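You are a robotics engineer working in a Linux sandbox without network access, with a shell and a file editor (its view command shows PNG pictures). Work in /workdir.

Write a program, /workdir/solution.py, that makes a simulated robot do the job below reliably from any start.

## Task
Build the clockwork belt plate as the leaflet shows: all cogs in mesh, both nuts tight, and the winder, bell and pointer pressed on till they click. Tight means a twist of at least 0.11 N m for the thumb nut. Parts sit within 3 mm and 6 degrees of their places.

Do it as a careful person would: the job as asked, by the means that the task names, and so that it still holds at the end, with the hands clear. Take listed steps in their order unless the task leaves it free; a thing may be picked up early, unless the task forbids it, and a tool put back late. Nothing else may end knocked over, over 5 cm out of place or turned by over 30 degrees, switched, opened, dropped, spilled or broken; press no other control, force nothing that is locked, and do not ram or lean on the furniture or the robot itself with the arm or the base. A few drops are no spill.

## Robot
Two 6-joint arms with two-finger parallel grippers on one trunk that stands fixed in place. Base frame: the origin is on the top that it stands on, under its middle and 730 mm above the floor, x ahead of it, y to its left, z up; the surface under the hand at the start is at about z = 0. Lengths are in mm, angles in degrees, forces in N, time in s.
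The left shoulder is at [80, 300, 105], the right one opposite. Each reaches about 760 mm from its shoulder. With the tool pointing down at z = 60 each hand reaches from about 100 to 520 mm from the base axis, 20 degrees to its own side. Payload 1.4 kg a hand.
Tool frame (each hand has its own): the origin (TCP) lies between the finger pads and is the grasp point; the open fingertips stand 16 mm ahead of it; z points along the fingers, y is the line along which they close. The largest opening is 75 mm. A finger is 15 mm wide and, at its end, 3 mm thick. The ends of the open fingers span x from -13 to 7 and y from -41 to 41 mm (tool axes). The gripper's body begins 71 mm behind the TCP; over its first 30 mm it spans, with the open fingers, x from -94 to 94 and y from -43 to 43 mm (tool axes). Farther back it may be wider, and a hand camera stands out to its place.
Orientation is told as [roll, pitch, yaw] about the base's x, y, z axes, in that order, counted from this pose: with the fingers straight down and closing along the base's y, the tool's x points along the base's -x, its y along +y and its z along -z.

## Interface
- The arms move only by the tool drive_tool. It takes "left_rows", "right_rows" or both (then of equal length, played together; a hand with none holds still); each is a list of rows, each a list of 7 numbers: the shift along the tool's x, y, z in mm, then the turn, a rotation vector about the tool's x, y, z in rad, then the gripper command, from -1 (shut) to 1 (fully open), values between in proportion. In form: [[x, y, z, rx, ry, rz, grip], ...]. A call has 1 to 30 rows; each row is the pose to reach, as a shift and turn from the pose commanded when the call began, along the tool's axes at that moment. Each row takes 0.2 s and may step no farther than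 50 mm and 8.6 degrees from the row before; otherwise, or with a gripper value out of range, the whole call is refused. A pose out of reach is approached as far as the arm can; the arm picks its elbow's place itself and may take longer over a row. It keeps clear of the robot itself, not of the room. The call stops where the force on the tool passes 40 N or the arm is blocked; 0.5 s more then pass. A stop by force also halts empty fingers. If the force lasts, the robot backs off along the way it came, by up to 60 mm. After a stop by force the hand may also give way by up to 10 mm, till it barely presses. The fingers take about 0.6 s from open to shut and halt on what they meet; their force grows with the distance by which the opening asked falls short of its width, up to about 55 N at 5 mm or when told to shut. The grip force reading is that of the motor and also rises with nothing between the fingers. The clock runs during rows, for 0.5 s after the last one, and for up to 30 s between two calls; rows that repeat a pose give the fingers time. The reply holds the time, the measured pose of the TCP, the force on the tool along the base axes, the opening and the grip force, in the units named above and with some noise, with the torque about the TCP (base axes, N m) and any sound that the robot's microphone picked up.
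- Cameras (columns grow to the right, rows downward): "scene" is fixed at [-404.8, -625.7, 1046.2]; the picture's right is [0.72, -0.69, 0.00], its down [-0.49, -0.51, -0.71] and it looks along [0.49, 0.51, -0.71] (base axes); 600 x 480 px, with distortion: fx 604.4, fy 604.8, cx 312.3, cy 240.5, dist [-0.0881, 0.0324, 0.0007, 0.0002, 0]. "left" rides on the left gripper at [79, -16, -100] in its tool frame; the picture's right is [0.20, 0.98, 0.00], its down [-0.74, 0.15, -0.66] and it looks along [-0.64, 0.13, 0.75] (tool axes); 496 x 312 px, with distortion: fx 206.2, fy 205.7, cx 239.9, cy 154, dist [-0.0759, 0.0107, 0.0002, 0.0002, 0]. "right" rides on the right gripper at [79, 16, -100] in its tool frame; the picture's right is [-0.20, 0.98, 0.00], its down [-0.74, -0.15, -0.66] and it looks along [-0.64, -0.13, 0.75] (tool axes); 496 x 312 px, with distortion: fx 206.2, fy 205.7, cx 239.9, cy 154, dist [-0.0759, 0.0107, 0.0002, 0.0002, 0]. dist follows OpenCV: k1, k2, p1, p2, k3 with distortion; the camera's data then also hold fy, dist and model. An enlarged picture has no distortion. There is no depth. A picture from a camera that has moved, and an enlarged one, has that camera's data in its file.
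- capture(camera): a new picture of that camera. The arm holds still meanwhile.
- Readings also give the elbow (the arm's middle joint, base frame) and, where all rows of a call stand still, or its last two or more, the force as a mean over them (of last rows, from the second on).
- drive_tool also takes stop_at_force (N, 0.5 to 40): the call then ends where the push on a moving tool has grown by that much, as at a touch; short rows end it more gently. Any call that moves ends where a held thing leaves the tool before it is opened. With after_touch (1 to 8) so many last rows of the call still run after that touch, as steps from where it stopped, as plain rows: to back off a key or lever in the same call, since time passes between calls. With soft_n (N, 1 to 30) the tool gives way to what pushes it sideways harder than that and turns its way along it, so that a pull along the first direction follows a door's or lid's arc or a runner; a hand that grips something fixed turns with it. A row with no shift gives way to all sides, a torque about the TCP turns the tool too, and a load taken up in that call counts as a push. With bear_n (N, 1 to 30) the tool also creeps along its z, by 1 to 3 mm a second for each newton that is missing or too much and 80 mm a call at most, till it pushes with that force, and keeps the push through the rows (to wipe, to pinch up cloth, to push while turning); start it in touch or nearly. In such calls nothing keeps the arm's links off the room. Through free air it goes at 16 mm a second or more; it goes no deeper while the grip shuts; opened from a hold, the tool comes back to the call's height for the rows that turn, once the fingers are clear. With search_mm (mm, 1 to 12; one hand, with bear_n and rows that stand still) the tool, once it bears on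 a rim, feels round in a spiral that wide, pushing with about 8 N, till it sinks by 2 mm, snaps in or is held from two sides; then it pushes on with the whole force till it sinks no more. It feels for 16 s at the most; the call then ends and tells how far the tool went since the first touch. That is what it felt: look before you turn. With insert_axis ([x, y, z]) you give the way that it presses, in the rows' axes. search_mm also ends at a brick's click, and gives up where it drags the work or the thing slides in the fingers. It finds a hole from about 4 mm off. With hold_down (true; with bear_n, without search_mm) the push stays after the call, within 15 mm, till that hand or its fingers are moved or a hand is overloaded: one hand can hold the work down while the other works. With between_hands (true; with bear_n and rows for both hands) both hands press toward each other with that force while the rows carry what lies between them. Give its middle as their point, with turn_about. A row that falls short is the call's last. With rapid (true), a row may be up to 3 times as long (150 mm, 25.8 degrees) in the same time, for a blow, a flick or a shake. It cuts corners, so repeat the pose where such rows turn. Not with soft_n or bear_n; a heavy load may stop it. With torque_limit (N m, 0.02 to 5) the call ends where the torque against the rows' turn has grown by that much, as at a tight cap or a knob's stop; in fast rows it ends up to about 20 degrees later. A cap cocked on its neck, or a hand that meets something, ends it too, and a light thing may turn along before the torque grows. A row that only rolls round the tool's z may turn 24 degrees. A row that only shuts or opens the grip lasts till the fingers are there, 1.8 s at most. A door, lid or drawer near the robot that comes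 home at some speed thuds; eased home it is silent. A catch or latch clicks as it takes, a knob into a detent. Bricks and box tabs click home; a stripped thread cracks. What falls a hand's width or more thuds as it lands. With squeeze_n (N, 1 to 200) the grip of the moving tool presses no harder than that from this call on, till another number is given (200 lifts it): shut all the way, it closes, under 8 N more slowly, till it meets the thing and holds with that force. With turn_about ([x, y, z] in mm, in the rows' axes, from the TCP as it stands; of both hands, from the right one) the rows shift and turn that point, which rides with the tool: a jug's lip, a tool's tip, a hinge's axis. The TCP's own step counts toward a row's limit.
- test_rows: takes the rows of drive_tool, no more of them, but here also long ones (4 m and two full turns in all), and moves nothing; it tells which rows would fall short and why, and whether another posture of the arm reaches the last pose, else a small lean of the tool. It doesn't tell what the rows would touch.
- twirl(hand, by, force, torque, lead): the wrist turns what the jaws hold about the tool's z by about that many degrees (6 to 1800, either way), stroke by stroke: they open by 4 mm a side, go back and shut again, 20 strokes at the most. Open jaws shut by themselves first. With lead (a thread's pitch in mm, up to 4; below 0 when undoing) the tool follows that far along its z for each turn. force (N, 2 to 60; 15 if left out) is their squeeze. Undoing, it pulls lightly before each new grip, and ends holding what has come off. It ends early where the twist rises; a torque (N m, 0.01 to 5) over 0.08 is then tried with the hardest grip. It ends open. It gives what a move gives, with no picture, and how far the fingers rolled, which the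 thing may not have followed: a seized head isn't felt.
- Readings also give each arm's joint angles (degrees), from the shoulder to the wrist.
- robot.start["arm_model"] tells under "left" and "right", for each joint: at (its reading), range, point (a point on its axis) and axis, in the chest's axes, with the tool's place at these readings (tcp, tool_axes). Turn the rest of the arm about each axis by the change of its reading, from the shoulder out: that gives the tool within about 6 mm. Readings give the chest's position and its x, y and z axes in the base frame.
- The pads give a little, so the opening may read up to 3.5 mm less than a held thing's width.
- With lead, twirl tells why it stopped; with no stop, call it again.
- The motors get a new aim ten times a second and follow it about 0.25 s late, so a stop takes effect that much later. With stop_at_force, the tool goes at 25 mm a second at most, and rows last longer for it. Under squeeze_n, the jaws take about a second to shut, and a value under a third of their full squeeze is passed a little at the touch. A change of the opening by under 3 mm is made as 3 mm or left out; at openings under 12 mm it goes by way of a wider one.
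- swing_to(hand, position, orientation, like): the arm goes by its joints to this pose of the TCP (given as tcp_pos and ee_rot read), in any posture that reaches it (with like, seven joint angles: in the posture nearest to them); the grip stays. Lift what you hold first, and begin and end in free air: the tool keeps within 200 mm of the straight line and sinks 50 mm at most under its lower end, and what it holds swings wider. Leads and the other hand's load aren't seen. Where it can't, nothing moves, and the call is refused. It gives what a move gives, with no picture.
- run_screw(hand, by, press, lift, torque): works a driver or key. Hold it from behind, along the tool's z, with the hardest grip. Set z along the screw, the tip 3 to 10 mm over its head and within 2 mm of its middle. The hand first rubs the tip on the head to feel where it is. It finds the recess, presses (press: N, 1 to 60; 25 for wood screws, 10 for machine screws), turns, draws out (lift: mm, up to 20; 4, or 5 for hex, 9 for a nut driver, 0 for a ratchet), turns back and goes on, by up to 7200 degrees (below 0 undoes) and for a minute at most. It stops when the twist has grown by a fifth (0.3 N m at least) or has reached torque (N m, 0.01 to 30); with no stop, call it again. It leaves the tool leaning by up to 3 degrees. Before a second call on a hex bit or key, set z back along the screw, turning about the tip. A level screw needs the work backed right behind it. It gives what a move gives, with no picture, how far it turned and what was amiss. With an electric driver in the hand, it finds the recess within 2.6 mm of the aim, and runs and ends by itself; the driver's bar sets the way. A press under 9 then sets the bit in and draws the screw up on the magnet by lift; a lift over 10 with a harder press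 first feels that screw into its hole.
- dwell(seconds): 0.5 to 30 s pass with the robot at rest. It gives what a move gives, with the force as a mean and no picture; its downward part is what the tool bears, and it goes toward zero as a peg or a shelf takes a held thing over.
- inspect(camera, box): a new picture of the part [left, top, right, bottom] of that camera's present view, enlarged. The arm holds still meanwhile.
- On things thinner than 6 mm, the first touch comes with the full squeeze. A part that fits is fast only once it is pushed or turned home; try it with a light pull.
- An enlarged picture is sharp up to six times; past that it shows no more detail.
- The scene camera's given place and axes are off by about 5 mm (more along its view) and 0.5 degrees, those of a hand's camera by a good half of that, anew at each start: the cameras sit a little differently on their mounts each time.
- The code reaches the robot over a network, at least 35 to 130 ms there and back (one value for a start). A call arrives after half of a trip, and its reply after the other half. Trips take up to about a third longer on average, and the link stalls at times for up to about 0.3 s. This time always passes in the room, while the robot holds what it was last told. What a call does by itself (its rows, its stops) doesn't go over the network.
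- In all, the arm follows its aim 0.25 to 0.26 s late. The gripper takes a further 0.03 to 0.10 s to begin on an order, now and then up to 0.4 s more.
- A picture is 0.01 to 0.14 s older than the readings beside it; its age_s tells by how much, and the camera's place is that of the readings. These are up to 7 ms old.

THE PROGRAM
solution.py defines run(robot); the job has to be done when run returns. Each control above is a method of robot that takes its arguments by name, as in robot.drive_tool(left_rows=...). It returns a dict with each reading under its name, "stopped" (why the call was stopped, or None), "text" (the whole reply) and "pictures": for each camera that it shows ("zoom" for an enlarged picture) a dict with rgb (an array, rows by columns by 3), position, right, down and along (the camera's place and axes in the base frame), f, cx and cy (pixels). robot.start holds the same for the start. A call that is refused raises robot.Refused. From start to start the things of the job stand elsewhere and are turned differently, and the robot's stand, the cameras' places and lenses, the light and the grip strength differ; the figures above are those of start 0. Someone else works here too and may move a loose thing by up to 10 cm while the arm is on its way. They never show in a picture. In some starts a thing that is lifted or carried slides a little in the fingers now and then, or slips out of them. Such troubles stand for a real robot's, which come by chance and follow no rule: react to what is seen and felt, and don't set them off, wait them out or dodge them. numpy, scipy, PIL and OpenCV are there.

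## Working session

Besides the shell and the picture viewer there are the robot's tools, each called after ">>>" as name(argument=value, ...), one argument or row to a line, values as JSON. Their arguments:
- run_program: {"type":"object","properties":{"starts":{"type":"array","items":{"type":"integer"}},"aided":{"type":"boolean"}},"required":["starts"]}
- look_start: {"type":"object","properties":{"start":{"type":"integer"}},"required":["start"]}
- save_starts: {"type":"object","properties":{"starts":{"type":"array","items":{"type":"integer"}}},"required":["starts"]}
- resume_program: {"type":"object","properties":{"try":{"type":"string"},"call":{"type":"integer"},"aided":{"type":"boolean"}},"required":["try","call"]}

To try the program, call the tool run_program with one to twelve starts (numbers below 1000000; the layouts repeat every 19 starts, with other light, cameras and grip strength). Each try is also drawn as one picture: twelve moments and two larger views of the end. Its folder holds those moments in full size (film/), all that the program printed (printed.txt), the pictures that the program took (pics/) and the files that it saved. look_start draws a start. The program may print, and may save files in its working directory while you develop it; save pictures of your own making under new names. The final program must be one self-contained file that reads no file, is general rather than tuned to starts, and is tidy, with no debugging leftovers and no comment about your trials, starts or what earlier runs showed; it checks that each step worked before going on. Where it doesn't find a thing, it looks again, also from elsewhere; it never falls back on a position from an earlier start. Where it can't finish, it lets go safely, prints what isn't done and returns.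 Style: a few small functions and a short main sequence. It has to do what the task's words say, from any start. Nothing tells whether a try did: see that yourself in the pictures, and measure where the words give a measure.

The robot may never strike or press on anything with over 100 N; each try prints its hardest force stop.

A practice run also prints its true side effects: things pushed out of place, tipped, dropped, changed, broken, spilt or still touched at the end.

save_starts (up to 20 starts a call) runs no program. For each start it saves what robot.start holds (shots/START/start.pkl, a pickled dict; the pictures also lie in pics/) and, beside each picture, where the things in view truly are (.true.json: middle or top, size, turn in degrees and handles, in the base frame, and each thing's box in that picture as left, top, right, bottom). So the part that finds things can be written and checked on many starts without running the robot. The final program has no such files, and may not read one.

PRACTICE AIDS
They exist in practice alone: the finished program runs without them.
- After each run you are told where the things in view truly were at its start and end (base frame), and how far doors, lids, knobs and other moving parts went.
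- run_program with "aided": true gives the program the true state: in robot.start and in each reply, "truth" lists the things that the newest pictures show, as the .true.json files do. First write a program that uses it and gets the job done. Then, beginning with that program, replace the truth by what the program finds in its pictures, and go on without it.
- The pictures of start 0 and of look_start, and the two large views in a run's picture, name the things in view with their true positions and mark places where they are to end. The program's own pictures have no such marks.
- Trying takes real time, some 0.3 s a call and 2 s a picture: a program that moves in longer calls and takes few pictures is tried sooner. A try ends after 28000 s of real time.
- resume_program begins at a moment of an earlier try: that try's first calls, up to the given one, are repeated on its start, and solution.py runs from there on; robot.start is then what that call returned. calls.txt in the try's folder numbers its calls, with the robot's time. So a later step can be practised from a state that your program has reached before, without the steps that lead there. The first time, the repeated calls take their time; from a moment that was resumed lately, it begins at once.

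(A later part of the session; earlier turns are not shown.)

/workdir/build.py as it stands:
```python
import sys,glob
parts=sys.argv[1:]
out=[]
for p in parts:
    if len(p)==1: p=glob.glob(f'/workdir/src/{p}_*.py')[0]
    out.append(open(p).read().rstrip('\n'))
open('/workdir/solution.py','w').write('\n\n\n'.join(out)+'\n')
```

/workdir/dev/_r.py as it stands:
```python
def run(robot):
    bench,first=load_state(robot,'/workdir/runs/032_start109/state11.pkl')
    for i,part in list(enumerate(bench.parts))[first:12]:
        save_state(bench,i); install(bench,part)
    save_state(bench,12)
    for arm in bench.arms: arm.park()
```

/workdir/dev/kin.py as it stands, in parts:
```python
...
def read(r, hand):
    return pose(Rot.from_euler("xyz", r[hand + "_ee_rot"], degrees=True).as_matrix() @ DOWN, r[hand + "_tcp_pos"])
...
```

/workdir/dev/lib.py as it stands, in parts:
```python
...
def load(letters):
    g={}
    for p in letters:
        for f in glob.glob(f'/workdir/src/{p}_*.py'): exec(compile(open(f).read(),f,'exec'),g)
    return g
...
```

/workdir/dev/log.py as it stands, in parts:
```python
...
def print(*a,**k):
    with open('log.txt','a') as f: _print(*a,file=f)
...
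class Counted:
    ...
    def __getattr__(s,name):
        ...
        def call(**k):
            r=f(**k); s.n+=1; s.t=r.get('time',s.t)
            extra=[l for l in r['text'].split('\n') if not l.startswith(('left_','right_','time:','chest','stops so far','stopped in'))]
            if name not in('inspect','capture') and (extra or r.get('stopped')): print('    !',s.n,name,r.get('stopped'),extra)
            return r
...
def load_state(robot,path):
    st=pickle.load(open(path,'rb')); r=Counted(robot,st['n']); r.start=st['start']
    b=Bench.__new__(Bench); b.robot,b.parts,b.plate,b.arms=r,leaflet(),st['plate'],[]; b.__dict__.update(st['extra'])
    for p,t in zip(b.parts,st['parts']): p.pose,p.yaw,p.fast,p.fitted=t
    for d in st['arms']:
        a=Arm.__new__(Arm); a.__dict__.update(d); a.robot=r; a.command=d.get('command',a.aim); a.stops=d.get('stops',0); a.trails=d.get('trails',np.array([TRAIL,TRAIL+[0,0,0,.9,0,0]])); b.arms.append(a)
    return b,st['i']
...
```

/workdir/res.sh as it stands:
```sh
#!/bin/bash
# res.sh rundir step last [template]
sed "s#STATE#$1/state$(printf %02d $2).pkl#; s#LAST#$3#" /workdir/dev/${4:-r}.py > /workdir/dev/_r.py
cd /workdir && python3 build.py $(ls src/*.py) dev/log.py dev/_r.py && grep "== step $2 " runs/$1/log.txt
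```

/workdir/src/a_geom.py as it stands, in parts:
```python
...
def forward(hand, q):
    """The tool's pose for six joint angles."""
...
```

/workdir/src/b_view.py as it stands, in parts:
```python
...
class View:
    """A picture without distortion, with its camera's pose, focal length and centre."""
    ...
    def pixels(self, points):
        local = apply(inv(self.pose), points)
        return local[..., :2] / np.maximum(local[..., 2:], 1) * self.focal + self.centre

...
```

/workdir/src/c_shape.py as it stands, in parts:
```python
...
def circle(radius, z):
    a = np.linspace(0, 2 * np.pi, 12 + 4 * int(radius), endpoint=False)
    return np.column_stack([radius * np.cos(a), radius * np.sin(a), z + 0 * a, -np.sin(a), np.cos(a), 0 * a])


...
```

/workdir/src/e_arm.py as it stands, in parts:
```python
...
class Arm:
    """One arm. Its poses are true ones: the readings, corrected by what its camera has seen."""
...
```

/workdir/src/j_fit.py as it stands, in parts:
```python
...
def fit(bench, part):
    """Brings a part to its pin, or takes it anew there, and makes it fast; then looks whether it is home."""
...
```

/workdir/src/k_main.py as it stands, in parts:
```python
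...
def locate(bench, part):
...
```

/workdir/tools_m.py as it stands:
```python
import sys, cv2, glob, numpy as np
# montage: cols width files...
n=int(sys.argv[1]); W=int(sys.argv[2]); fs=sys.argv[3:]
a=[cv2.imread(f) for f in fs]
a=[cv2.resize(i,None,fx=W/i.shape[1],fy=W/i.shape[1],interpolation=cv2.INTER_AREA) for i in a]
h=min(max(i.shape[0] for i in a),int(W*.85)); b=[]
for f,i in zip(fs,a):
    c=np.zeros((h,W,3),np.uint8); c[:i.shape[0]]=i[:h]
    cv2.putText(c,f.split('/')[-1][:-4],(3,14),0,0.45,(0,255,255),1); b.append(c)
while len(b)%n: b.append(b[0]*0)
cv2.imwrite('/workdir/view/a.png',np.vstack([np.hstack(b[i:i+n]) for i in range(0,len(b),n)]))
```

```bash
cd /workdir; python3 - <<'E'
s=open('dev/log.py').read()
s=s.replace("('left_','right_','time:',","('left_','right_','left joints allow','right joints allow','time:',")
open('dev/log.py','w').write(s)
E
grep '^    !' runs/033_start109/log.txt | grep -v "\[\"[a-z]* joints allow[^\"]*\"\]$" | cut -c1-300 | head; grep -v 'joints allow' runs/033_start109/log.txt | grep -v plate | cut -c1-130 | sed -n 22,48p; cat runs/033_start109/printed.txt | head -5; ls runs/033_start109 | grep -v '^v[0-9]'
```

```text
   gap [[-1.43 -2.22 -3.93]] [-0.13  0.32  0.48  0.12 -0.13 -0.  ] [44.86 49.39 45.95 83.75 88.15 48.75]
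  stroke 48.86928885114415 109.38606465505822 1914.6469310771463 0.07
   gap [[ 1.77  1.73 -0.33]] [-0.    0.46 -0.8   0.06  0.02  0.1 ] [44.77 49.76 45.26 84.07 88.15 48.69]
   gap [[-0.33 -0.13 -4.01]] [-0.02  0.51  0.08 -0.1  -0.11 -0.02] [44.77 49.76 45.26 84.07 88.15 48.69]
  stroke 48.90122071407879 109.10131875610048 1854.4468330351247 0.05
   gap [[ 1.33  0.8  -1.15]] [-0.05  0.82 -1.21  0.54 -0.01  0.  ] [44.7  50.58 43.65 84.86 88.15 48.77]
  stroke 48.94496566149745 109.12532908307128 1794.2664696135507 0.01
   gap [[-1.45 -2.94 -4.17]] [-0.2   0.32  0.55  0.19 -0.14 -0.04] [44.58 50.5  43.91 84.68 88.15 48.73]
   gap [[ 2.1  -0.08 -2.91]] [-0.17  0.52 -0.27 -0.16  0.06 -0.  ] [44.58 50.5  43.91 84.68 88.15 48.73]
  stroke 48.738553485023395 109.0638646295092 1733.941158469065 -0.01
   gap [[8.05 6.83 6.2 ]] [ 0.04  0.93 -3.42  0.33  0.35  0.11] [44.39 50.35 44.16 84.59 88.15 48.64]
   gap [[ 9.04  7.29 13.85]] [-0.23 -0.14 -3.26  0.14 -0.23 -0.05] [44.39 50.35 44.16 84.59 88.15 48.64]
Setback: the fingers missed the part.
    v014_pin_thumb_nut 0.84 [0.63 0.23 4.01 0.71 0.42 0.7 ]
  check 0.84116226 4.6331853746296 0.3083154615509887 0.821557776517902 -89.29924779708183
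    v016_pin_thumb_nut 0.85 [ 0.12 -0.06  5.46  0.07 -0.14  0.19]
  check 0.8491224 5.584210607719057 0.09720256871270583 0.15822522491111854 -89.10782902618288
   gap [[ 8.49  8.3  10.73]] [ 0.07  0.18 -2.6  -0.21  0.11 -0.05] [43.19 38.18 64.4  76.52 88.15 99.52]
   gap [[ 6.17  6.94 10.35]] [ 0.08  0.04 -2.29  0.19 -0.07  0.35] [43.19 38.18 64.4  76.52 88.15 99.52]
   gap [[ 6.61  6.66 10.35]] [-0.04  0.08 -2.33  0.09 -0.18 -0.26] [43.19 38.18 64.4  76.52 88.15 99.52]
   gap [[ 8.96  7.96 10.84]] [-0.08  0.14 -2.52 -0.28 -0.09 -0.09] [43.19 38.18 64.4  76.52 88.15 99.52]
Setback: the fingers missed the part.
    v018_pin_thumb_nut 0.84 [ 0.32 -0.35  4.7   0.71 -0.37  0.3 ]
  check 0.8424933 4.66578857351056 0.393386888379634 0.7972051227509981 -88.81269728364414
    v020_pin_thumb_nut 0.84 [ 0.75 -0.84  4.22  0.87 -1.05  0.3 ]
  check 0.8355581 5.6236171937348045 0.4505574214472045 1.3639292985061133 -88.51935116435969
   gap [[ 4.5   4.76 11.56]] [ 0.02 -0.41 -1.93  0.43 -0.06  0.22] [43.41 41.79 58.74 78.56 88.15 83.8 ]
calls.txt
film
film.png
log.txt
pics
printed.txt
solution.py
state11.pkl
state12.pkl
```

```bash
cd /workdir; cat > /tmp/a.py <<'E'
exec(open('/workdir/dev/lib.py').read())
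for run,steps in (('032_start109',(11,12,13,14,15)),('033_start109',(12,)),('032_start110',(13,15)),('032_start111',(12,13))):
  for i in steps:
    st=pickle.load(open(f'/workdir/runs/{run}/state{i:02d}.pkl','rb'))
    for d in st['arms']:
        if d['hand']=='right' or '110' in run: print(run,i,d['hand'],'down',d['trails'][0,0],'up',d['trails'][0,1],'cmd-q',d['command']-d['q'],d['q'].round())
E
python3 /tmp/a.py
```

```text
032_start109 11 right down [-0.35 -1.38 -0.97 -2.08 -0.63 -0.81] up [0.64 1.12 2.02 0.74 0.65 0.71] cmd-q [-0.22  0.85 -0.13 -2.39  0.13 -0.09] [-145.   50.   51.   68.   91.   -1.]
032_start109 12 right down [-0.35 -1.59  0.5  -2.33 -0.6  -1.59] up [ 0.73  0.79  2.81 -0.36  0.57  0.86] cmd-q [-0.18  1.74 -2.39 -1.03  0.23 -0.16] [-145.   49.   55.   69.   90.    1.]
032_start109 13 right down [-0.35 -2.6   1.76 -3.29 -0.6  -1.59] up [ 0.3  -0.39  4.56 -1.52  0.55  0.65] cmd-q [-0.27  2.15 -3.45 -0.67  0.37 -0.42] [-145.   47.   57.   67.   89.   -1.]
032_start109 14 right down [-0.35 -2.6   1.76 -3.29 -0.6  -1.59] up [ 0.3  -0.39  4.56 -1.52  0.55  0.65] cmd-q [-0.27  2.15 -3.45 -0.67  0.37 -0.42] [-145.   47.   57.   67.   89.   -1.]
032_start109 15 right down [-0.35 -1.93  1.29 -2.02 -0.6  -1.59] up [ 0.52 -0.18  2.71 -0.58  0.66  0.66] cmd-q [-0.11  1.74 -2.1  -1.13  0.17 -0.36] [-145.   48.   56.   69.   89.   -1.]
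033_start109 12 right down [-0.35 -1.69  1.4  -2.19 -0.56 -1.86] up [ 0.61  0.47  2.51 -0.79  0.69  0.68] cmd-q [-0.43  1.65 -1.57  1.55  0.08  0.31] [42. 40. 59. 80. 89. 81.]
032_start110 13 left down [-0.45 -1.24 -0.99 -0.86 -0.71 -0.83] up [0.4  0.9  0.56 1.   0.57 0.89] cmd-q [-0.14  0.78 -0.9  -1.24  0.03  0.15] [-145.   50.   52.   69.   89.   -1.]
032_start110 13 right down [-0.38 -0.97 -0.76 -0.84 -0.68 -2.02] up [0.36 1.05 1.11 0.78 0.65 0.83] cmd-q [-0.17 -1.01 -1.73  1.74  0.47 -0.32] [46. 32. 70. 76. 89. 47.]
032_start110 15 left down [-0.45 -1.79  1.25 -2.52 -0.71 -0.83] up [-0.13  1.11  2.59 -1.09  0.72  0.47] cmd-q [-0.12  1.67 -0.86 -2.24  0.11  0.35] [-145.   49.   54.   69.   91.    0.]
032_start110 15 right down [-0.38 -0.97 -0.63 -1.05 -0.68 -2.02] up [0.36 1.02 1.11 0.78 0.65 0.83] cmd-q [-0.05  0.95 -0.31 -1.78  0.1  -0.25] [-145.   50.   52.   69.   91.   -0.]
032_start111 12 right down [-0.48 -1.48 -1.01 -0.57 -0.81 -2.15] up [0.47 1.1  0.7  0.7  0.74 0.59] cmd-q [ 0.02 -1.29 -1.52  1.51  0.05  0.74] [37. 28. 78. 74. 88. 89.]
032_start111 13 right down [-0.48 -1.27 -1.16 -3.   -0.81 -2.15] up [-0.07  1.9   2.42  1.03  0.6   0.17] cmd-q [ 0.22  0.97 -1.   -1.39 -0.05 -0.03] [-146.   51.   52.   66.   89.    0.]
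```

```bash
cd /workdir; cat > dev/x10.py <<'E'
_s3=Arm.send
def _s4(self,aims,**k):
    try: _s3(self,aims,**k)
    finally: print('      send',self.robot.n,len(aims),list(k),(forward(self.hand,self.command)-forward(self.hand,self.q))[:3,3],self.reply[self.hand+'_force'],self.q.round(1),self.reply[self.hand+'_grip_width'],self.reply['time'])
Arm.send=_s4
def run(robot):
    bench,first=load_state(robot,'/workdir/runs/STATE')
    try: locate(bench,bench.parts[first]); fit(bench,bench.parts[first])
    except Trouble as t: print(t)
E
./res.sh 032_start109 11 12 x10
```

```text
== step 11 thumb nut: call 480, 2418 s, sim 781
```

>>> resume_program(
  try="032_start109",
  call=480,
)

```text
start 109: the program ran to its end; ended at 909 s after 83 calls; force stops 0; side effects: cw nut1 is still touched; picture: runs/034_start109/film.png
truly, at the start (base frame, mm): belt plate middle [317.0, 100.0, 36.0], turned -90.0 degrees; large gold cog middle [345.0, -75.0, 18.0], turned 36.0 degrees; copper double cog middle [463.0, -92.0, 22.0], turned -79.0 degrees; middle silver cog middle [265.0, 270.0, 17.0], turned 22.0 degrees; gold double cog middle [345.0, 265.0, 22.0], turned 92.0 degrees; single copper cog middle [300.0, 394.0, 18.0], turned 15.0 degrees; small silver cog middle [267.0, -191.0, 18.0], turned -85.0 degrees; cream collar middle [525.0, 345.0, 14.0], turned 8.0 degrees; bridge bar middle [455.0, 100.0, 22.0], turned -90.0 degrees; black pillar middle [393.0, 384.0, 23.0], turned -2.0 degrees; black pillar middle [355.0, -207.0, 23.0], turned 125.0 degrees; thumb nut middle [438.0, 404.0, 16.0], turned -131.0 degrees; thumb nut middle [217.0, -188.0, 16.0], turned -146.0 degrees; butterfly winder middle [537.0, -150.0, 10.0], turned -103.0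 degrees; silver bell middle [208.0, 362.0, 18.0], turned 27.0 degrees; red pointer middle [405.0, -218.0, 16.0], turned -177.0 degrees
truly, at the end (base frame, mm): belt plate middle [316.0, 103.0, 36.0], turned -89.0 degrees; large gold cog middle [303.0, 157.0, 29.0], turned 63.0 degrees; copper double cog middle [348.0, 153.0, 33.0], turned -62.0 degrees; middle silver cog middle [349.0, 107.0, 38.0], turned -10.0 degrees; gold double cog middle [349.0, 74.0, 33.0], turned 73.0 degrees; single copper cog middle [305.0, 66.0, 29.0], turned -74.0 degrees; small silver cog middle [302.0, 25.0, 29.0], turned -52.0 degrees; bridge bar middle [348.0, 113.0, 49.0], turned -89.0 degrees; black pillar middle [347.0, 190.0, 33.0], turned -31.0 degrees; black pillar middle [350.0, 37.0, 33.0], turned 156.0 degrees; thumb nut middle [347.0, 189.0, 58.0], turned 168.0 degrees; thumb nut middle [350.0, 38.0, 64.0], turned -165.0 degrees; butterfly winder middle [538.0, -151.0, 10.0], turned -103.0 degrees; silver bell middle [208.0, 362.0, 18.0], turned 27.0 degrees; red pointer middle [405.0, -218.0, 16.0], turned -177.0 degrees; green project board middle [370.0, 100.0, 10.0], turned -90.0 degrees
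```

```bash
cd /workdir; grep -v plate runs/034_start109/log.txt | cut -c1-160 | tail -32
```

```text
      send 535 1 [] [-1.64  4.36  0.01] [-0.5, -1.7, 0.5] [ 43.8  34.9  71.   73.1  88.6 110.9] 22.2 871.9
      send 536 2 [] [-1.94  3.96 -0.49] [-0.2, 0.3, -0.4] [ 43.7  34.9  70.9  73.1  88.5 110.9] 35.2 873.2
      send 537 5 ['rapid'] [ -5.33  -6.84 -14.32] [-3.7, -2.0, -0.1] [44.9 50.3 40.9 85.9 87.7 49.7] 35.1 874.8
      send 540 9 ['rapid'] [-1.36  4.58  1.75] [2.4, 2.2, 1.7] [44.5 50.1 45.8 84.2 88.2 48.7] 35.2 878.0
   gap [[-0.52 -2.38 -3.87]] [-0.17  0.56  0.    0.36  0.01 -0.05] [44.64 49.5  45.75 83.84 88.15 48.74]
      send 541 9 ['rapid'] [-1.93  1.86  1.31] [2.9, 2.3, 0.9] [44.8 50.2 45.3 83.9 88.3 49. ] 35.2 880.5
   gap [[ 0.18  1.34 -3.57]] [ 0.14  0.7  -0.43  0.02  0.12  0.26] [44.64 49.5  45.75 83.84 88.15 48.74]
      send 542 2 [] [-2.23  2.76  1.51] [3.5, 2.5, 2.8] [44.8 49.7 46.2 83.3 88.5 49. ] 22.3 881.7
      send 543 1 ['push'] [ -0.75  -4.33 -33.2 ] [0.8, 0.8, 9.6] [44.8 50.  46.  83.3 88.7 48.9] 22.3 882.5
      send 544 6 ['rapid', 'push', 'torque_limit'] [-11.51 -15.72 -38.03] [1.7, 0.5, 12.0] [ 43.9  35.4  71.4  72.4  88.8 109.3] 22.3 884.4
  stroke 48.97402713485266 109.27002193469018 1757.2462650035611 0.05
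      send 545 1 [] [-2.42  3.62 -1.06] [0.1, 0.2, 1.3] [ 43.9  35.1  71.5  72.4  88.6 110.5] 22.2 885.2
      send 546 2 [] [-3.52  2.62 -1.56] [1.5, 0.6, -0.2] [ 43.9  35.1  71.3  72.3  88.7 110.9] 35.2 886.4
      send 547 5 ['rapid'] [ -5.92  -8.   -14.68] [-3.3, -2.4, 0.5] [44.9 49.7 42.  84.9 87.7 49.6] 35.1 888.1
      send 550 9 ['rapid'] [-0.83  5.3   1.27] [1.9, 2.3, 2.0] [44.4 49.8 46.2 84.  87.9 48.6] 35.2 891.3
   gap [[-1.01 -3.37 -4.25]] [-0.3   0.2   0.79  0.   -0.21 -0.12] [44.72 49.63 45.45 84.01 88.15 48.76]
      send 551 9 ['rapid'] [-3.56  3.83  0.02] [3.4, 3.2, 0.1] [44.6 50.2 44.9 84.1 88.3 48.5] 35.2 893.8
   gap [[ 2.19 -0.27 -1.78]] [-0.15  0.52 -0.55  0.05  0.13 -0.26] [44.72 49.63 45.45 84.01 88.15 48.76]
      send 552 2 [] [-3.76  3.93  0.12] [3.3, 3.3, 2.3] [44.6 50.  45.2 83.9 88.4 48.7] 22.6 895.0
      send 553 1 ['push'] [ -2.05  -3.02 -34.98] [3.3, 3.0, 11.6] [44.6 49.7 46.  83.2 88.6 48.7] 22.6 895.8
      send 554 6 ['rapid', 'push', 'torque_limit'] [ -9.73 -13.95 -38.56] [1.2, 0.0, 11.8] [ 43.6  35.4  70.6  73.4  88.6 109.2] 22.6 897.6
  stroke 48.683764602884956 109.22403328969448 1696.7059963167517 0.05
      send 555 1 [] [-0.89  5.05 -1.23] [0.6, -0.5, 2.4] [ 43.6  35.2  70.5  73.5  88.5 110.2] 22.6 898.5
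      send 556 2 [] [-0.89  3.95 -1.33] [-0.5, -0.8, -0.7] [ 43.7  35.2  70.5  73.3  88.4 110.6] 35.7 899.7
      send 557 5 ['rapid'] [ -5.46  -7.5  -15.01] [-2.2, -2.2, 0.5] [45.  50.  41.7 85.4 87.4 49.4] 35.7 901.3
      send 560 9 ['rapid'] [-1.37  3.78  1.  ] [2.2, 2.2, 1.5] [44.7 50.6 42.  84.7 88.2 48.9] 35.9 904.5
   gap [[6.36 6.59 6.89]] [ 0.04  1.04 -3.69  0.88  0.05  0.14] [44.63 49.54 45.71 83.85 88.15 48.75]
      send 561 9 ['rapid'] [-1.97  4.12 -6.34] [1.2, 1.4, 3.9] [44.5 49.5 42.3 84.3 88.  48.6] 35.9 907.0
   gap [[ 8.06  7.28 14.02]] [-0.12 -0.04 -3.45  0.45 -0.17 -0.12] [44.63 49.54 45.71 83.85 88.15 48.75]
      send 562 2 [] [-2.37  3.72 -6.34] [-0.3, -0.3, 0.2] [44.5 49.5 42.2 84.3 88.1 48.9] 0.0 908.2
      send 563 2 [] [-3.17 -0.38 -6.64] [0.7, -0.7, 1.1] [44.7 49.4 42.3 83.3 87.7 49.2] 34.9 909.4
the fingers missed the part
```

```bash
cd /workdir; python3 - <<'E'
s=open('dev/x10.py').read()
s=s.replace("(forward(self.hand,self.command)-forward(self.hand,self.q))[:3,3],self.reply[self.hand+'_force'],self.q.round(1),self.reply[self.hand+'_grip_width'],self.reply['time'])","'cmd-q',self.command-self.q,'lead',self.aim-self.goal,self.reply[self.hand+'_force'],self.q.round(1),self.trails[0][:,1:4].ravel())")
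open('dev/x10.py','w').write(s)
E
./res.sh 032_start109 11 12 x10
```

```text
== step 11 thumb nut: call 480, 2418 s, sim 781
```

>>> resume_program(
  try="032_start109",
  call=480,
)

```text
start 109: the program ran to its end; ended at 864 s after 44 calls; force stops 0; side effects: cw nut1 is still touched; picture: runs/035_start109/film.png
truly, at the start (base frame, mm): belt plate middle [317.0, 100.0, 36.0], turned -90.0 degrees; large gold cog middle [345.0, -75.0, 18.0], turned 36.0 degrees; copper double cog middle [463.0, -92.0, 22.0], turned -79.0 degrees; middle silver cog middle [265.0, 270.0, 17.0], turned 22.0 degrees; gold double cog middle [345.0, 265.0, 22.0], turned 92.0 degrees; single copper cog middle [300.0, 394.0, 18.0], turned 15.0 degrees; small silver cog middle [267.0, -191.0, 18.0], turned -85.0 degrees; cream collar middle [525.0, 345.0, 14.0], turned 8.0 degrees; bridge bar middle [455.0, 100.0, 22.0], turned -90.0 degrees; black pillar middle [393.0, 384.0, 23.0], turned -2.0 degrees; black pillar middle [355.0, -207.0, 23.0], turned 125.0 degrees; thumb nut middle [438.0, 404.0, 16.0], turned -131.0 degrees; thumb nut middle [217.0, -188.0, 16.0], turned -146.0 degrees; butterfly winder middle [537.0, -150.0, 10.0], turned -103.0 degrees; silver bell middle [208.0, 362.0, 18.0], turned 27.0 degrees; red pointer middle [405.0, -218.0, 16.0], turned -177.0 degrees
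truly, at the end (base frame, mm): belt plate middle [328.0, 97.0, 36.0], turned -83.0 degrees; large gold cog middle [309.0, 149.0, 29.0], turned 69.0 degrees; copper double cog middle [354.0, 150.0, 33.0], turned -56.0 degrees; middle silver cog middle [360.0, 105.0, 38.0], turned -4.0 degrees; gold double cog middle [364.0, 72.0, 33.0], turned 79.0 degrees; single copper cog middle [320.0, 59.0, 29.0], turned -69.0 degrees; small silver cog middle [321.0, 18.0, 29.0], turned -46.0 degrees; bridge bar middle [359.0, 111.0, 49.0], turned -83.0 degrees; black pillar middle [349.0, 187.0, 33.0], turned -25.0 degrees; black pillar middle [368.0, 36.0, 33.0], turned 162.0 degrees; thumb nut middle [350.0, 187.0, 58.0], turned 174.0 degrees; thumb nut middle [369.0, 36.0, 64.0], turned -129.0 degrees; butterfly winder middle [538.0, -151.0, 10.0], turned -103.0 degrees; silver bell middle [208.0, 362.0, 18.0], turned 27.0 degrees; red pointer middle [405.0, -218.0, 16.0], turned -177.0 degrees; green project board middle [370.0, 100.0, 10.0], turned -90.0 degrees
```

```bash
cd /workdir; grep -v plate runs/035_start109/log.txt | cut -c1-240 | sed 's/   */ /g' | tail -26
```

```text
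 entry 4.678716302747965 4.483058051856737 0.15945149201420175 1.039246331373843
 send 504 1 ['push'] cmd-q [ 0.59 2.48 3.38 0.15 -2.06 0.64] lead [ 0.78 -1.4 2.12 -1.98 0.77 0.85] [2.4, 1.6, 11.1] [ 54.2 35.5 69.7 74.5 87.5 -111.7] [-1.38 -0.97 -1.99 1.12 1.89 0.74]
 send 505 6 ['rapid', 'push', 'torque_limit'] cmd-q [ 0. 3.5 2. -2.06 -1.32 1.85] lead [-0.27 0.72 -0.59 1.44 0.77 0.85] [-0.9, -1.9, 6.8] [ 53. 50. 45.2 85. 87.8 -50.9] [-1.38 -0.97 -1.99 1.12 1.89 0.74]
 stroke -111.8022048391517 -50.90062766767498 2034.6266609914096 0.04
 send 506 1 [] cmd-q [ 0.05 -0.1 0.65 -0.03 0.75 0.82] lead [-0.27 0.72 -0.59 1.44 0.77 0.85] [-1.4, 0.1, 1.4] [ 53. 50. 44.7 85.4 88.2 -49.8] [-1.38 -0.97 -1.99 1.12 1.89 0.74]
 send 507 2 [] cmd-q [ 0.09 0.01 0.46 -0.27 0.37 0.46] lead [-0.27 0.72 -0.59 1.44 0.77 0.85] [-1.0, -0.5, -0.6] [ 52.9 49.9 44.9 85.6 88.5 -49.5] [-1.38 -0.97 -1.99 1.12 1.89 0.74]
 send 508 11 ['rapid'] cmd-q [ 0.61 1.12 0.18 -0.02 0.59 -1.67] lead [ 0.91 1.12 -0.97 0.74 0.77 -0.81] [-3.0, -3.5, -1.3] [45.6 50.9 41.1 86.7 88.3 43. ] [-1.38 -0.97 -1.99 1.12 1.89 0.74]
 v008_regain 0.72 [320.35 87.15 -0.27 -0.28 0.6 5.32]
 send 511 10 ['rapid'] cmd-q [ 0.76 -2.75 3.67 -2.74 0.71 0.95] lead [ 0.82 -1.38 1.89 -1.99 0.67 0.96] [3.4, 3.6, 0.4] [42.5 50.7 44.3 84.5 88.1 61.6] [-1.38 -0.76 -1.99 1.12 1.89 0.53]
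 gap [[ 1.27 1.97 -2.86]] [ 0.06 1.37 -1.78 0.75 -0.05 0.01] [42.44 49.31 46.05 83.74 88.15 61.61]
 send 512 9 ['rapid'] cmd-q [ 0.71 -1.96 2.37 -1.8 0.47 0.93] lead [ 0.79 -1.38 2.24 -2.27 0.69 0.96] [3.2, 2.5, 0.6] [42.5 49.9 45.9 83.3 88.4 61.6] [-1.38 -0.76 -2.27 1.12 2.24 0.53]
 gap [[ 1.59 1.36 -4.12]] [ 0.08 0.58 -0.14 -0.47 0.21 0.03] [42.44 49.31 46.05 83.74 88.15 61.61]
 send 513 2 [] cmd-q [ 0.73 -1.93 2.31 -1.9 0.29 0.84] lead [ 0.79 -1.38 2.24 -2.27 0.69 0.96] [4.3, 2.1, 2.7] [42.5 49.9 46. 83.4 88.5 61.7] [-1.38 -0.76 -2.08 1.12 2.3 0.53]
 send 514 1 ['push'] cmd-q [ 0.8 1.74 3.89 -2.57 2.61 0.88] lead [ 0.79 -1.38 2.24 -2.27 0.69 0.96] [1.1, 2.0, 11.3] [42.4 49.9 46.4 83.1 88.8 61.6] [-1.38 -0.76 -2.08 1.12 2.3 0.53]
 send 515 5 ['rapid', 'push', 'torque_limit'] cmd-q [ 0.64 2.33 3.96 -0.48 2.69 1.72] lead [ 0.77 -1.38 2.24 -2.27 0.69 0.96] [1.7, 1.7, 10.7] [ 42.2 38.1 66.9 74.5 88.8 109.4] [-1.38 -0.76 -2.08 1.12 2.3 0.53]
 stroke 61.722597564117955 109.39918355836305 1986.9500749971646 0.05
 send 516 1 [] cmd-q [ 0.56 -1.17 1.68 -1.91 0.2 1.21] lead [ 0.77 -1.38 2.24 -2.27 0.69 0.96] [-0.2, 0.3, 0.8] [ 42.3 37.9 66.8 74.4 88.6 110. ] [-1.38 -0.76 -2.08 1.12 2.3 0.53]
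 send 517 2 [] cmd-q [ 0.54 -1.11 1.68 -1.73 0.22 0.78] lead [ 0.77 -1.38 2.24 -2.27 0.69 0.96] [1.7, 0.2, 0.6] [ 42.3 37.8 66.8 74.2 88.6 110.4] [-1.38 -0.76 -2.08 1.12 2.3 0.53]
 send 518 4 ['rapid'] cmd-q [ 0.56 0.2 1.97 -1.09 0.42 -1.87] lead [ 0.75 1.12 -0.76 0.53 0.69 -1.02] [-3.8, -2.8, -1.2] [42.7 50.2 42.4 86.3 88.4 62.4] [-1.38 -0.76 -2.08 1.12 2.3 0.53]
 send 521 9 ['rapid'] cmd-q [ 0.98 -0.49 4.1 -2.4 1.1 1.02] lead [ 0.69 -1.38 2.3 -2.08 0.6 0.94] [2.9, 2.0, 6.0] [42.2 50. 41.4 85.2 87.6 61.5] [-1.38 -0.55 -2.08 0.91 2.3 0.32]
 gap [[ 4.87 3.46 14.44]] [-0.29 -0.89 -1.8 0.32 -0.5 -0.08] [42.48 50.94 43.24 84.92 88.15 61.55]
 send 522 9 ['rapid'] cmd-q [ 1.15 0.04 3.48 -1.77 1.13 0.98] lead [ 0.84 -1.38 2.65 -2.21 0.8 0.98] [3.0, 2.0, 7.1] [42.2 49.5 42.4 84.5 87.8 61.5] [-1.38 -0.55 -2.21 0.91 2.65 0.32]
 gap [[ 5.57 3.18 14.19]] [-0.31 -1.43 -0.83 -0.44 -0.33 -0.01] [42.48 50.94 43.24 84.92 88.15 61.55]
 send 523 2 [] cmd-q [ 1.09 0.29 2.98 -3.49 -0.06 0.99] lead [ 0.84 -1.38 2.65 -2.21 0.8 0.98] [4.2, 1.9, 6.9] [42.2 49.3 42.9 86.2 89. 61.5] [-1.38 -0.55 -2.03 0.91 3. 0.32]
 send 524 2 [] cmd-q [ 0.65 0.46 2.89 -0.76 0.62 0.42] lead [ 0.84 -1.38 2.65 -2.21 0.8 0.98] [3.5, 3.0, 6.6] [42.7 49.1 43. 83.5 88.3 62.1] [-1.38 -0.55 -2.03 0.91 3. 0.32]
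the fingers missed the part
```

```bash
cd /workdir; cat > /tmp/a.py <<'E'
exec(open('/workdir/dev/lib.py').read())
A=[]
for f in sorted(glob.glob('/workdir/runs/032_*/state*.pkl')):
    st=pickle.load(open(f,'rb'))
    for d in st['arms']: A.append(d['trails'])
A=np.array(A)
for g in 0,1:
  for s in 0,1:
    print(g,s); print(np.percentile(A[:,g,s],[1,10,50,90,99],axis=0))
E
python3 /tmp/a.py; sed -n 136,146p runs/032_start100/log.txt | cut -c1-150;  sed -n 210,268p runs/032_start100/log.txt | cut -c1-150; sed -n 478,490p runs/032_start100/log.txt | cut -c1-150
```

```text
0 0
[[-0.51 -1.64 -1.66 -2.64 -0.81 -2.35]
 [-0.48 -1.47 -1.45 -1.45 -0.76 -1.  ]
 [-0.4  -1.38 -1.11 -0.96 -0.69 -0.86]
 [-0.34 -1.07 -0.84 -0.73 -0.61 -0.77]
 [-0.33 -0.79  0.69 -0.52 -0.59 -0.73]]
0 1
[[-0.21  0.66  0.3  -0.42  0.46  0.2 ]
 [ 0.3   0.9   0.61  0.68  0.61  0.57]
 [ 0.4   1.09  0.81  0.78  0.73  0.74]
 [ 0.5   1.31  1.11  0.92  0.84  0.9 ]
 [ 0.73  1.55  2.62  1.    0.99  1.16]]
1 0
[[-0.45 -1.4  -1.01 -2.1  -0.75 -0.68]
 [-0.45 -1.4  -0.8  -0.96 -0.75 -0.65]
 [-0.45 -1.4  -0.8  -0.66 -0.75 -0.65]
 [-0.45 -1.4  -0.8   0.2  -0.75 -0.65]
 [-0.45 -1.4  -0.66  0.2  -0.61 -0.65]]
1 1
[[0.07 0.48 0.39 1.44 0.53 0.4 ]
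 [0.3  0.83 0.56 1.49 0.62 0.56]
 [0.44 0.9  0.8  1.65 0.75 0.65]
 [0.5  1.02 0.99 1.65 0.89 0.76]
 [0.81 1.11 2.31 1.65 1.39 0.97]]
gold double cog [201.95 322.98   4.44] left 5.106629265697343
    v068_loose_gold_double_cog 0.50 (array([202.11, 321.66,   5.25]), 19.4)
    v069_loose_middle_silver_cog 0.85 (array([201.9 , 321.45,   5.67]), 19.2)
Setback: the gold double cog is not where it was.
gold double cog [517.71 208.84  12.27] left 12.550597500169257
    v070_loose_gold_double_cog 0.00 None
    v071_loose_middle_silver_cog 0.00 None
Setback: the gold double cog is not where it was.
    v072_plate 0.46 [317.15 148.37   0.5   -0.02   0.02   0.55] 1095
    scene gold double cog 0.00 None
    scene butterfly winder 0.59 (array([510.41, 276.42,  26.98]), 127.5)
  check 0.8581311 -0.16810232900611793 0.31430655577322686 0.25680409192789455 -46.97526386257358
== step 6 small silver cog: call 317, 1649 s, sim 575
small silver cog [517.53  97.3   10.45] left 16.65462609050565
    v101_loose_small_silver_cog 0.00 None
Setback: the small silver cog is not where it was.
    v102_plate 0.39 [316.67 146.87   0.63  -0.04   0.     0.6 ] 1062
    scene butterfly winder 0.00 None
    scene small silver cog 0.82 (array([523.74,   7.98,  10.17]), 28.3)
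small silver cog [523.74   7.98  10.17] left inf
Setback: there is no way to bring the small silver cog within reach.
    v103_plate 0.39 [316.74 147.13   0.6   -0.06   0.01   0.59] 1062
    scene butterfly winder 0.00 None
    scene small silver cog 0.62 (array([518.58, 266.03,  10.39]), 23.6)
small silver cog [518.58 266.03  10.39] left inf
Setback: there is no way to bring the small silver cog within reach.
    v104_plate 0.39 [316.68 146.92   0.62  -0.04   0.01   0.61] 1062
    scene butterfly winder 0.00 None
    scene small silver cog 0.62 (array([518.81, 267.27,  10.29]), 23.9)
small silver cog [518.81 267.27  10.29] left inf
Setback: there is no way to bring the small silver cog within reach.
    v105_plate 0.39 [316.73 147.05   0.6   -0.05   0.01   0.6 ] 1062
    scene butterfly winder 0.00 None
    scene small silver cog 0.61 (array([518.07, 272.04,  10.66]), 23.7)
    scene small silver cog 0.57 (array([517.9 , 110.84,  10.39]), 23.4)
small silver cog [517.9  110.84  10.39] left inf
Setback: there is no way to bring the small silver cog within reach.
    v106_plate 0.39 [316.74 147.11   0.61  -0.05   0.01   0.6 ] 1062
    scene butterfly winder 0.00 None
    scene small silver cog 0.60 (array([518.14, 271.9 ,  10.62]), 23.5)
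    scene small silver cog 0.60 (array([517.47, 110.69,  10.6 ]), 23.7)
small silver cog [517.47 110.69  10.6 ] left inf
Setback: there is no way to bring the small silver cog within reach.
    v107_plate 0.39 [316.7  147.04   0.61  -0.05   0.01   0.59] 1062
    scene small silver cog 0.82 (array([523.43,   8.65,  10.32]), 28.3)
small silver cog [523.43   8.65  10.32] left inf
Setback: there is no way to bring the small silver cog within reach.
    v108_plate 0.39 [316.65 146.83   0.63  -0.04   0.     0.6 ] 1062
    scene butterfly winder 0.00 None
    scene small silver cog 0.82 (array([523.67,   8.19,  10.2 ]), 28.3)
    scene small silver cog 0.63 (array([518.48, 272.74,  10.47]), 24.1)
    scene small silver cog 0.59 (array([517.25, 110.27,  10.68]), 23.6)
    scene small silver cog 0.63 (array([517.82, 186.92,  10.48]), 24.4)
small silver cog [517.82 186.92  10.48] left 13.899937263419664
    v109_loose_small_silver_cog 0.00 None
Setback: the small silver cog is not where it was.
    v110_plate 0.39 [316.68 146.94   0.62  -0.04   0.01   0.6 ] 1062
    scene butterfly winder 0.00 None
    scene small silver cog 0.83 (array([523.61,  19.61,  10.27]), 28.4)
    scene small silver cog 0.62 (array([518.22,  98.76,  10.2 ]), 23.9)
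    scene small silver cog 0.62 (array([518.63, 272.75,  10.43]), 24.1)
    scene small silver cog 0.60 (array([518.23, 177.98,  10.44]), 23.9)
small silver cog [518.23 177.98  10.44] left 15.77493880395268
    v111_loose_small_silver_cog 0.00 None
Setback: the small silver cog is not where it was.
    v112_plate 0.39 [316.73 147.13   0.6   -0.05   0.01   0.59] 1062
    scene butterfly winder 0.00 None
    scene small silver cog 0.64 (array([519.33, 263.23,  10.21]), 24.5)
    scene small silver cog 0.58 (array([518.07, 112.34,  10.45]), 23.5)
    scene small silver cog 0.63 (array([517.81, 185.05,  10.75]), 24.3)
  twist 0.36 [ 0.38  0.74 -0.92  1.37 -0.13 -2.92] 73.2199405446419
  twist 0.42 [ 0.5   0.55 -0.71  1.1   0.04 -3.19] 69.65262895634164
  stroke 109.88546381076542 69.65262895634164 -214.31834462663008 0.42
    v190_plate 0.69 [317.59 146.75  -0.92  -0.25   0.22   2.7 ] 819
    v191_pin_thumb_nut 0.71 [-0.97 -2.17  3.   -0.85  0.04  0.48]
  check 0.71179223 0.13022577499006752 1.1624444726926617 0.8538019188713833 -40.027987879675166
== step 12 butterfly winder: call 742, 4466 s, sim 1504
butterfly winder [508.78 255.28  23.85] left inf
Setback: there is no way to bring the butterfly winder within reach.
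    v192_plate 0.43 [316.34 146.75  -0.24  -0.06   0.06   2.95] 1224
    scene butterfly winder 0.00 None
    v193_loose_butterfly_winder 0.16 (array([543.31, 354.45,  55.12]), 103.2)
    v194_loose_butterfly_winder 0.43 (array([519.98, 104.57,  25.68]), 131.9)
```

```bash
cd /workdir; sed -n 1,30p runs/032_start100/log.txt | cut -c1-120; grep -n "def loadview" -A8 dev/lib.py; cat > /tmp/a.py <<'E'
exec(open('/workdir/dev/lib.py').read())
d=pickle.load(open('/workdir/runs/032_start100/mosaic.pkl','rb'))
rgb=cv2.imdecode(d['png'],1); v=View(rgb,d['pose'],d['focal'],d['centre'])
im=rgb[:,:,::-1].copy()
for p in [(523.7,8,15),(517.5,97,15),(518,186,15),(518.5,266,15),(510,276,27)]:
    cv2.circle(im,tuple(v.pixels(np.array(p,float)).astype(int).tolist()),45,(0,0,255),2)
cv2.imwrite('/workdir/view/a.png',cv2.resize(im,None,fx=1500/im.shape[1],fy=1500/im.shape[1],interpolation=cv2.INTER_AREA))
E
python3 /tmp/a.py
```

```text
Fri Dec 25 17:42:39 2026
    v001_plate 0.39 [318.78 147.22  -2.46  -0.24   0.32  -0.27] 1012
    v002_plate 0.60 [319.78 148.93  -3.31  -0.17   0.06  -0.29] 1012
    v003_plate 0.50 [319.32 147.51   0.5   -0.02   0.02  -0.33] 1012
    scene gold double cog 0.00 None
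    scene large gold cog 0.00 None
    scene butterfly winder 0.00 None
    scene copper double cog 0.00 None
    scene single copper cog 0.00 None
    scene middle silver cog 0.57 (array([517.51, 244.34,  12.31]), 23.1)
    scene bridge bar 0.69 (array([455.56, 148.69,  19.12]), 0.2)
    scene small silver cog 0.59 (array([517.34,  99.37,  10.49]), 23.6)
    scene thumb nut 0.69 (array([428.33, -87.95,   8.89]), 1.0)
    scene thumb nut 0.69 (array([492.22, 399.3 ,   8.93]), 1.3)
    scene red pointer 0.61 (array([374.15, -97.5 ,   8.58]), 1.8)
    scene silver bell 0.69 (array([371.98, 467.51,   9.2 ]), 0.9)
    scene cream collar 0.57 (array([496.08, 210.88,   8.6 ]), 3.1)
    scene black pillar 0.75 (array([423.23, -53.43,   8.51]), 2.0)
    scene black pillar 0.69 (array([522.31, -80.08,   8.64]), 1.9)
    v004_plate 0.83 [318.7  141.89  -3.98  -2.66   0.62  -0.87] 930
    v005_plate 0.76 [320.16 149.06   0.06  -0.3    0.29  -0.44] 837
    v006_plate 0.84 [320.51 147.79   0.65  -0.46  -0.23   0.05] 874
    v007_plate 0.80 [321.12 149.86   0.65  -0.05  -0.14  -0.29] 935
    v008_plate 0.82 [320.18 148.51  -0.24  -0.1   -0.15  -0.29] 787
    errors left [ 0.72 -0.28  0.44  0.85  3.21  1.1   5.53 -3.58 -0.24 -1.15  0.52 -6.35  0.02 -0.2  -0.2 ] [array([ 0.1
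    v009_plate 0.44 [324.18 142.71  -4.59   0.76   0.65  -1.67] 840
    v010_regain 0.73 [319.01 138.27   1.73  -0.62   2.59  -3.01]
    v011_plate 0.75 [320.   149.98  -1.29   0.09   0.12  -0.35] 641
    v012_plate 0.75 [318.56 150.94  -0.55   0.03   0.32   0.09] 916
    v013_plate 0.71 [318.   150.44   0.5    0.13   0.54  -0.54] 1002
65:def loadview(f):
66-    d=pickle.load(open(f,'rb')); return View(cv2.imdecode(d['png'],1),d['pose'],d['focal'],d['centre']),dTraceback (most recent call last):
  File "/tmp/a.py", line 2, in <module>
    d=pickle.load(open('/workdir/runs/032_start100/mosaic.pkl','rb'))
                  ~~~~^^^^^^^^^^^^^^^^^^^^^^^^^^^^^^^^^^^^^^^^^^^^^^
FileNotFoundError: [Errno 2] No such file or directory: '/workdir/runs/032_start100/mosaic.pkl'
```

View /workdir/view/a.png

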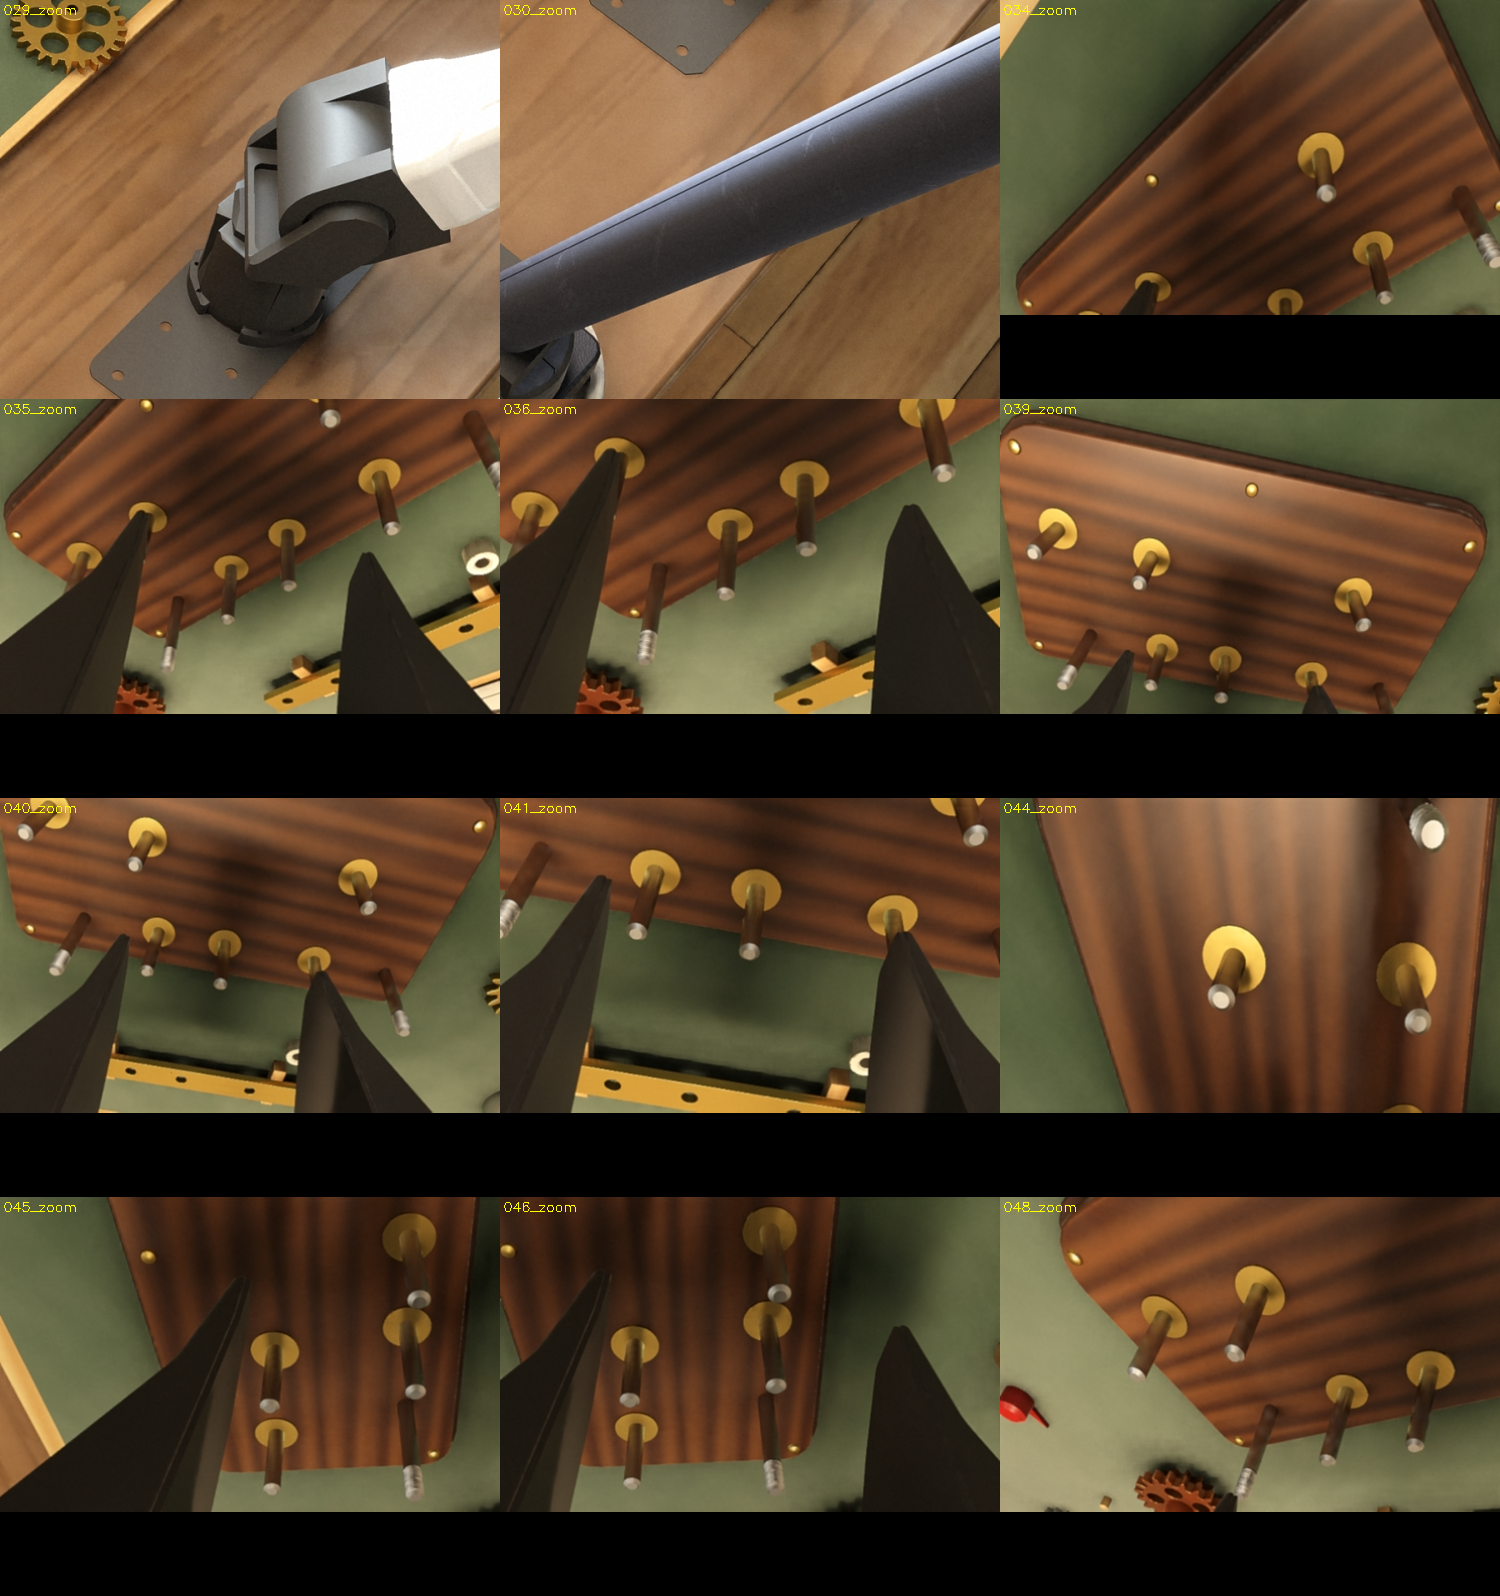

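```bash
cd /workdir; for d in runs/032_*; do python3 -c "
import json,sys; j=json.load(open('$d/pics/000_scene.json')); print('$d',j['position'],j['f'] if 'f' in j else '')"; done; python3 tools_m.py 2 600 runs/032_start100/pics/000_scene.png runs/032_start100/v003_plate.jpg
```

```text
runs/032_start100 [-187.6, -1451.6, 468.7] 604.4
runs/032_start101 [-144.7, 448.9, 835.7] 586.9
runs/032_start102 [-269.2, -495.1, 1208.2] 604.4
runs/032_start103 [122.7, 52.6, 1049.2] 502.9
runs/032_start104 [-19.0, 509.4, 1313.4] 604.4
runs/032_start105 [-65.8, -404.1, 876.1] 570.6
runs/032_start106 [-346.0, -647.5, 950.3] 604.4
runs/032_start107 [10.6, -95.2, 1013.2] 445.0
runs/032_start108 [-130.9, 731.4, 1054.8] 604.4
runs/032_start109 [-132.8, -427.0, 784.7] 576.5
runs/032_start110 [-151.7, 330.6, 893.4] 533.4
runs/032_start111 [-135.8, -716.4, 1034.3] 604.4
```

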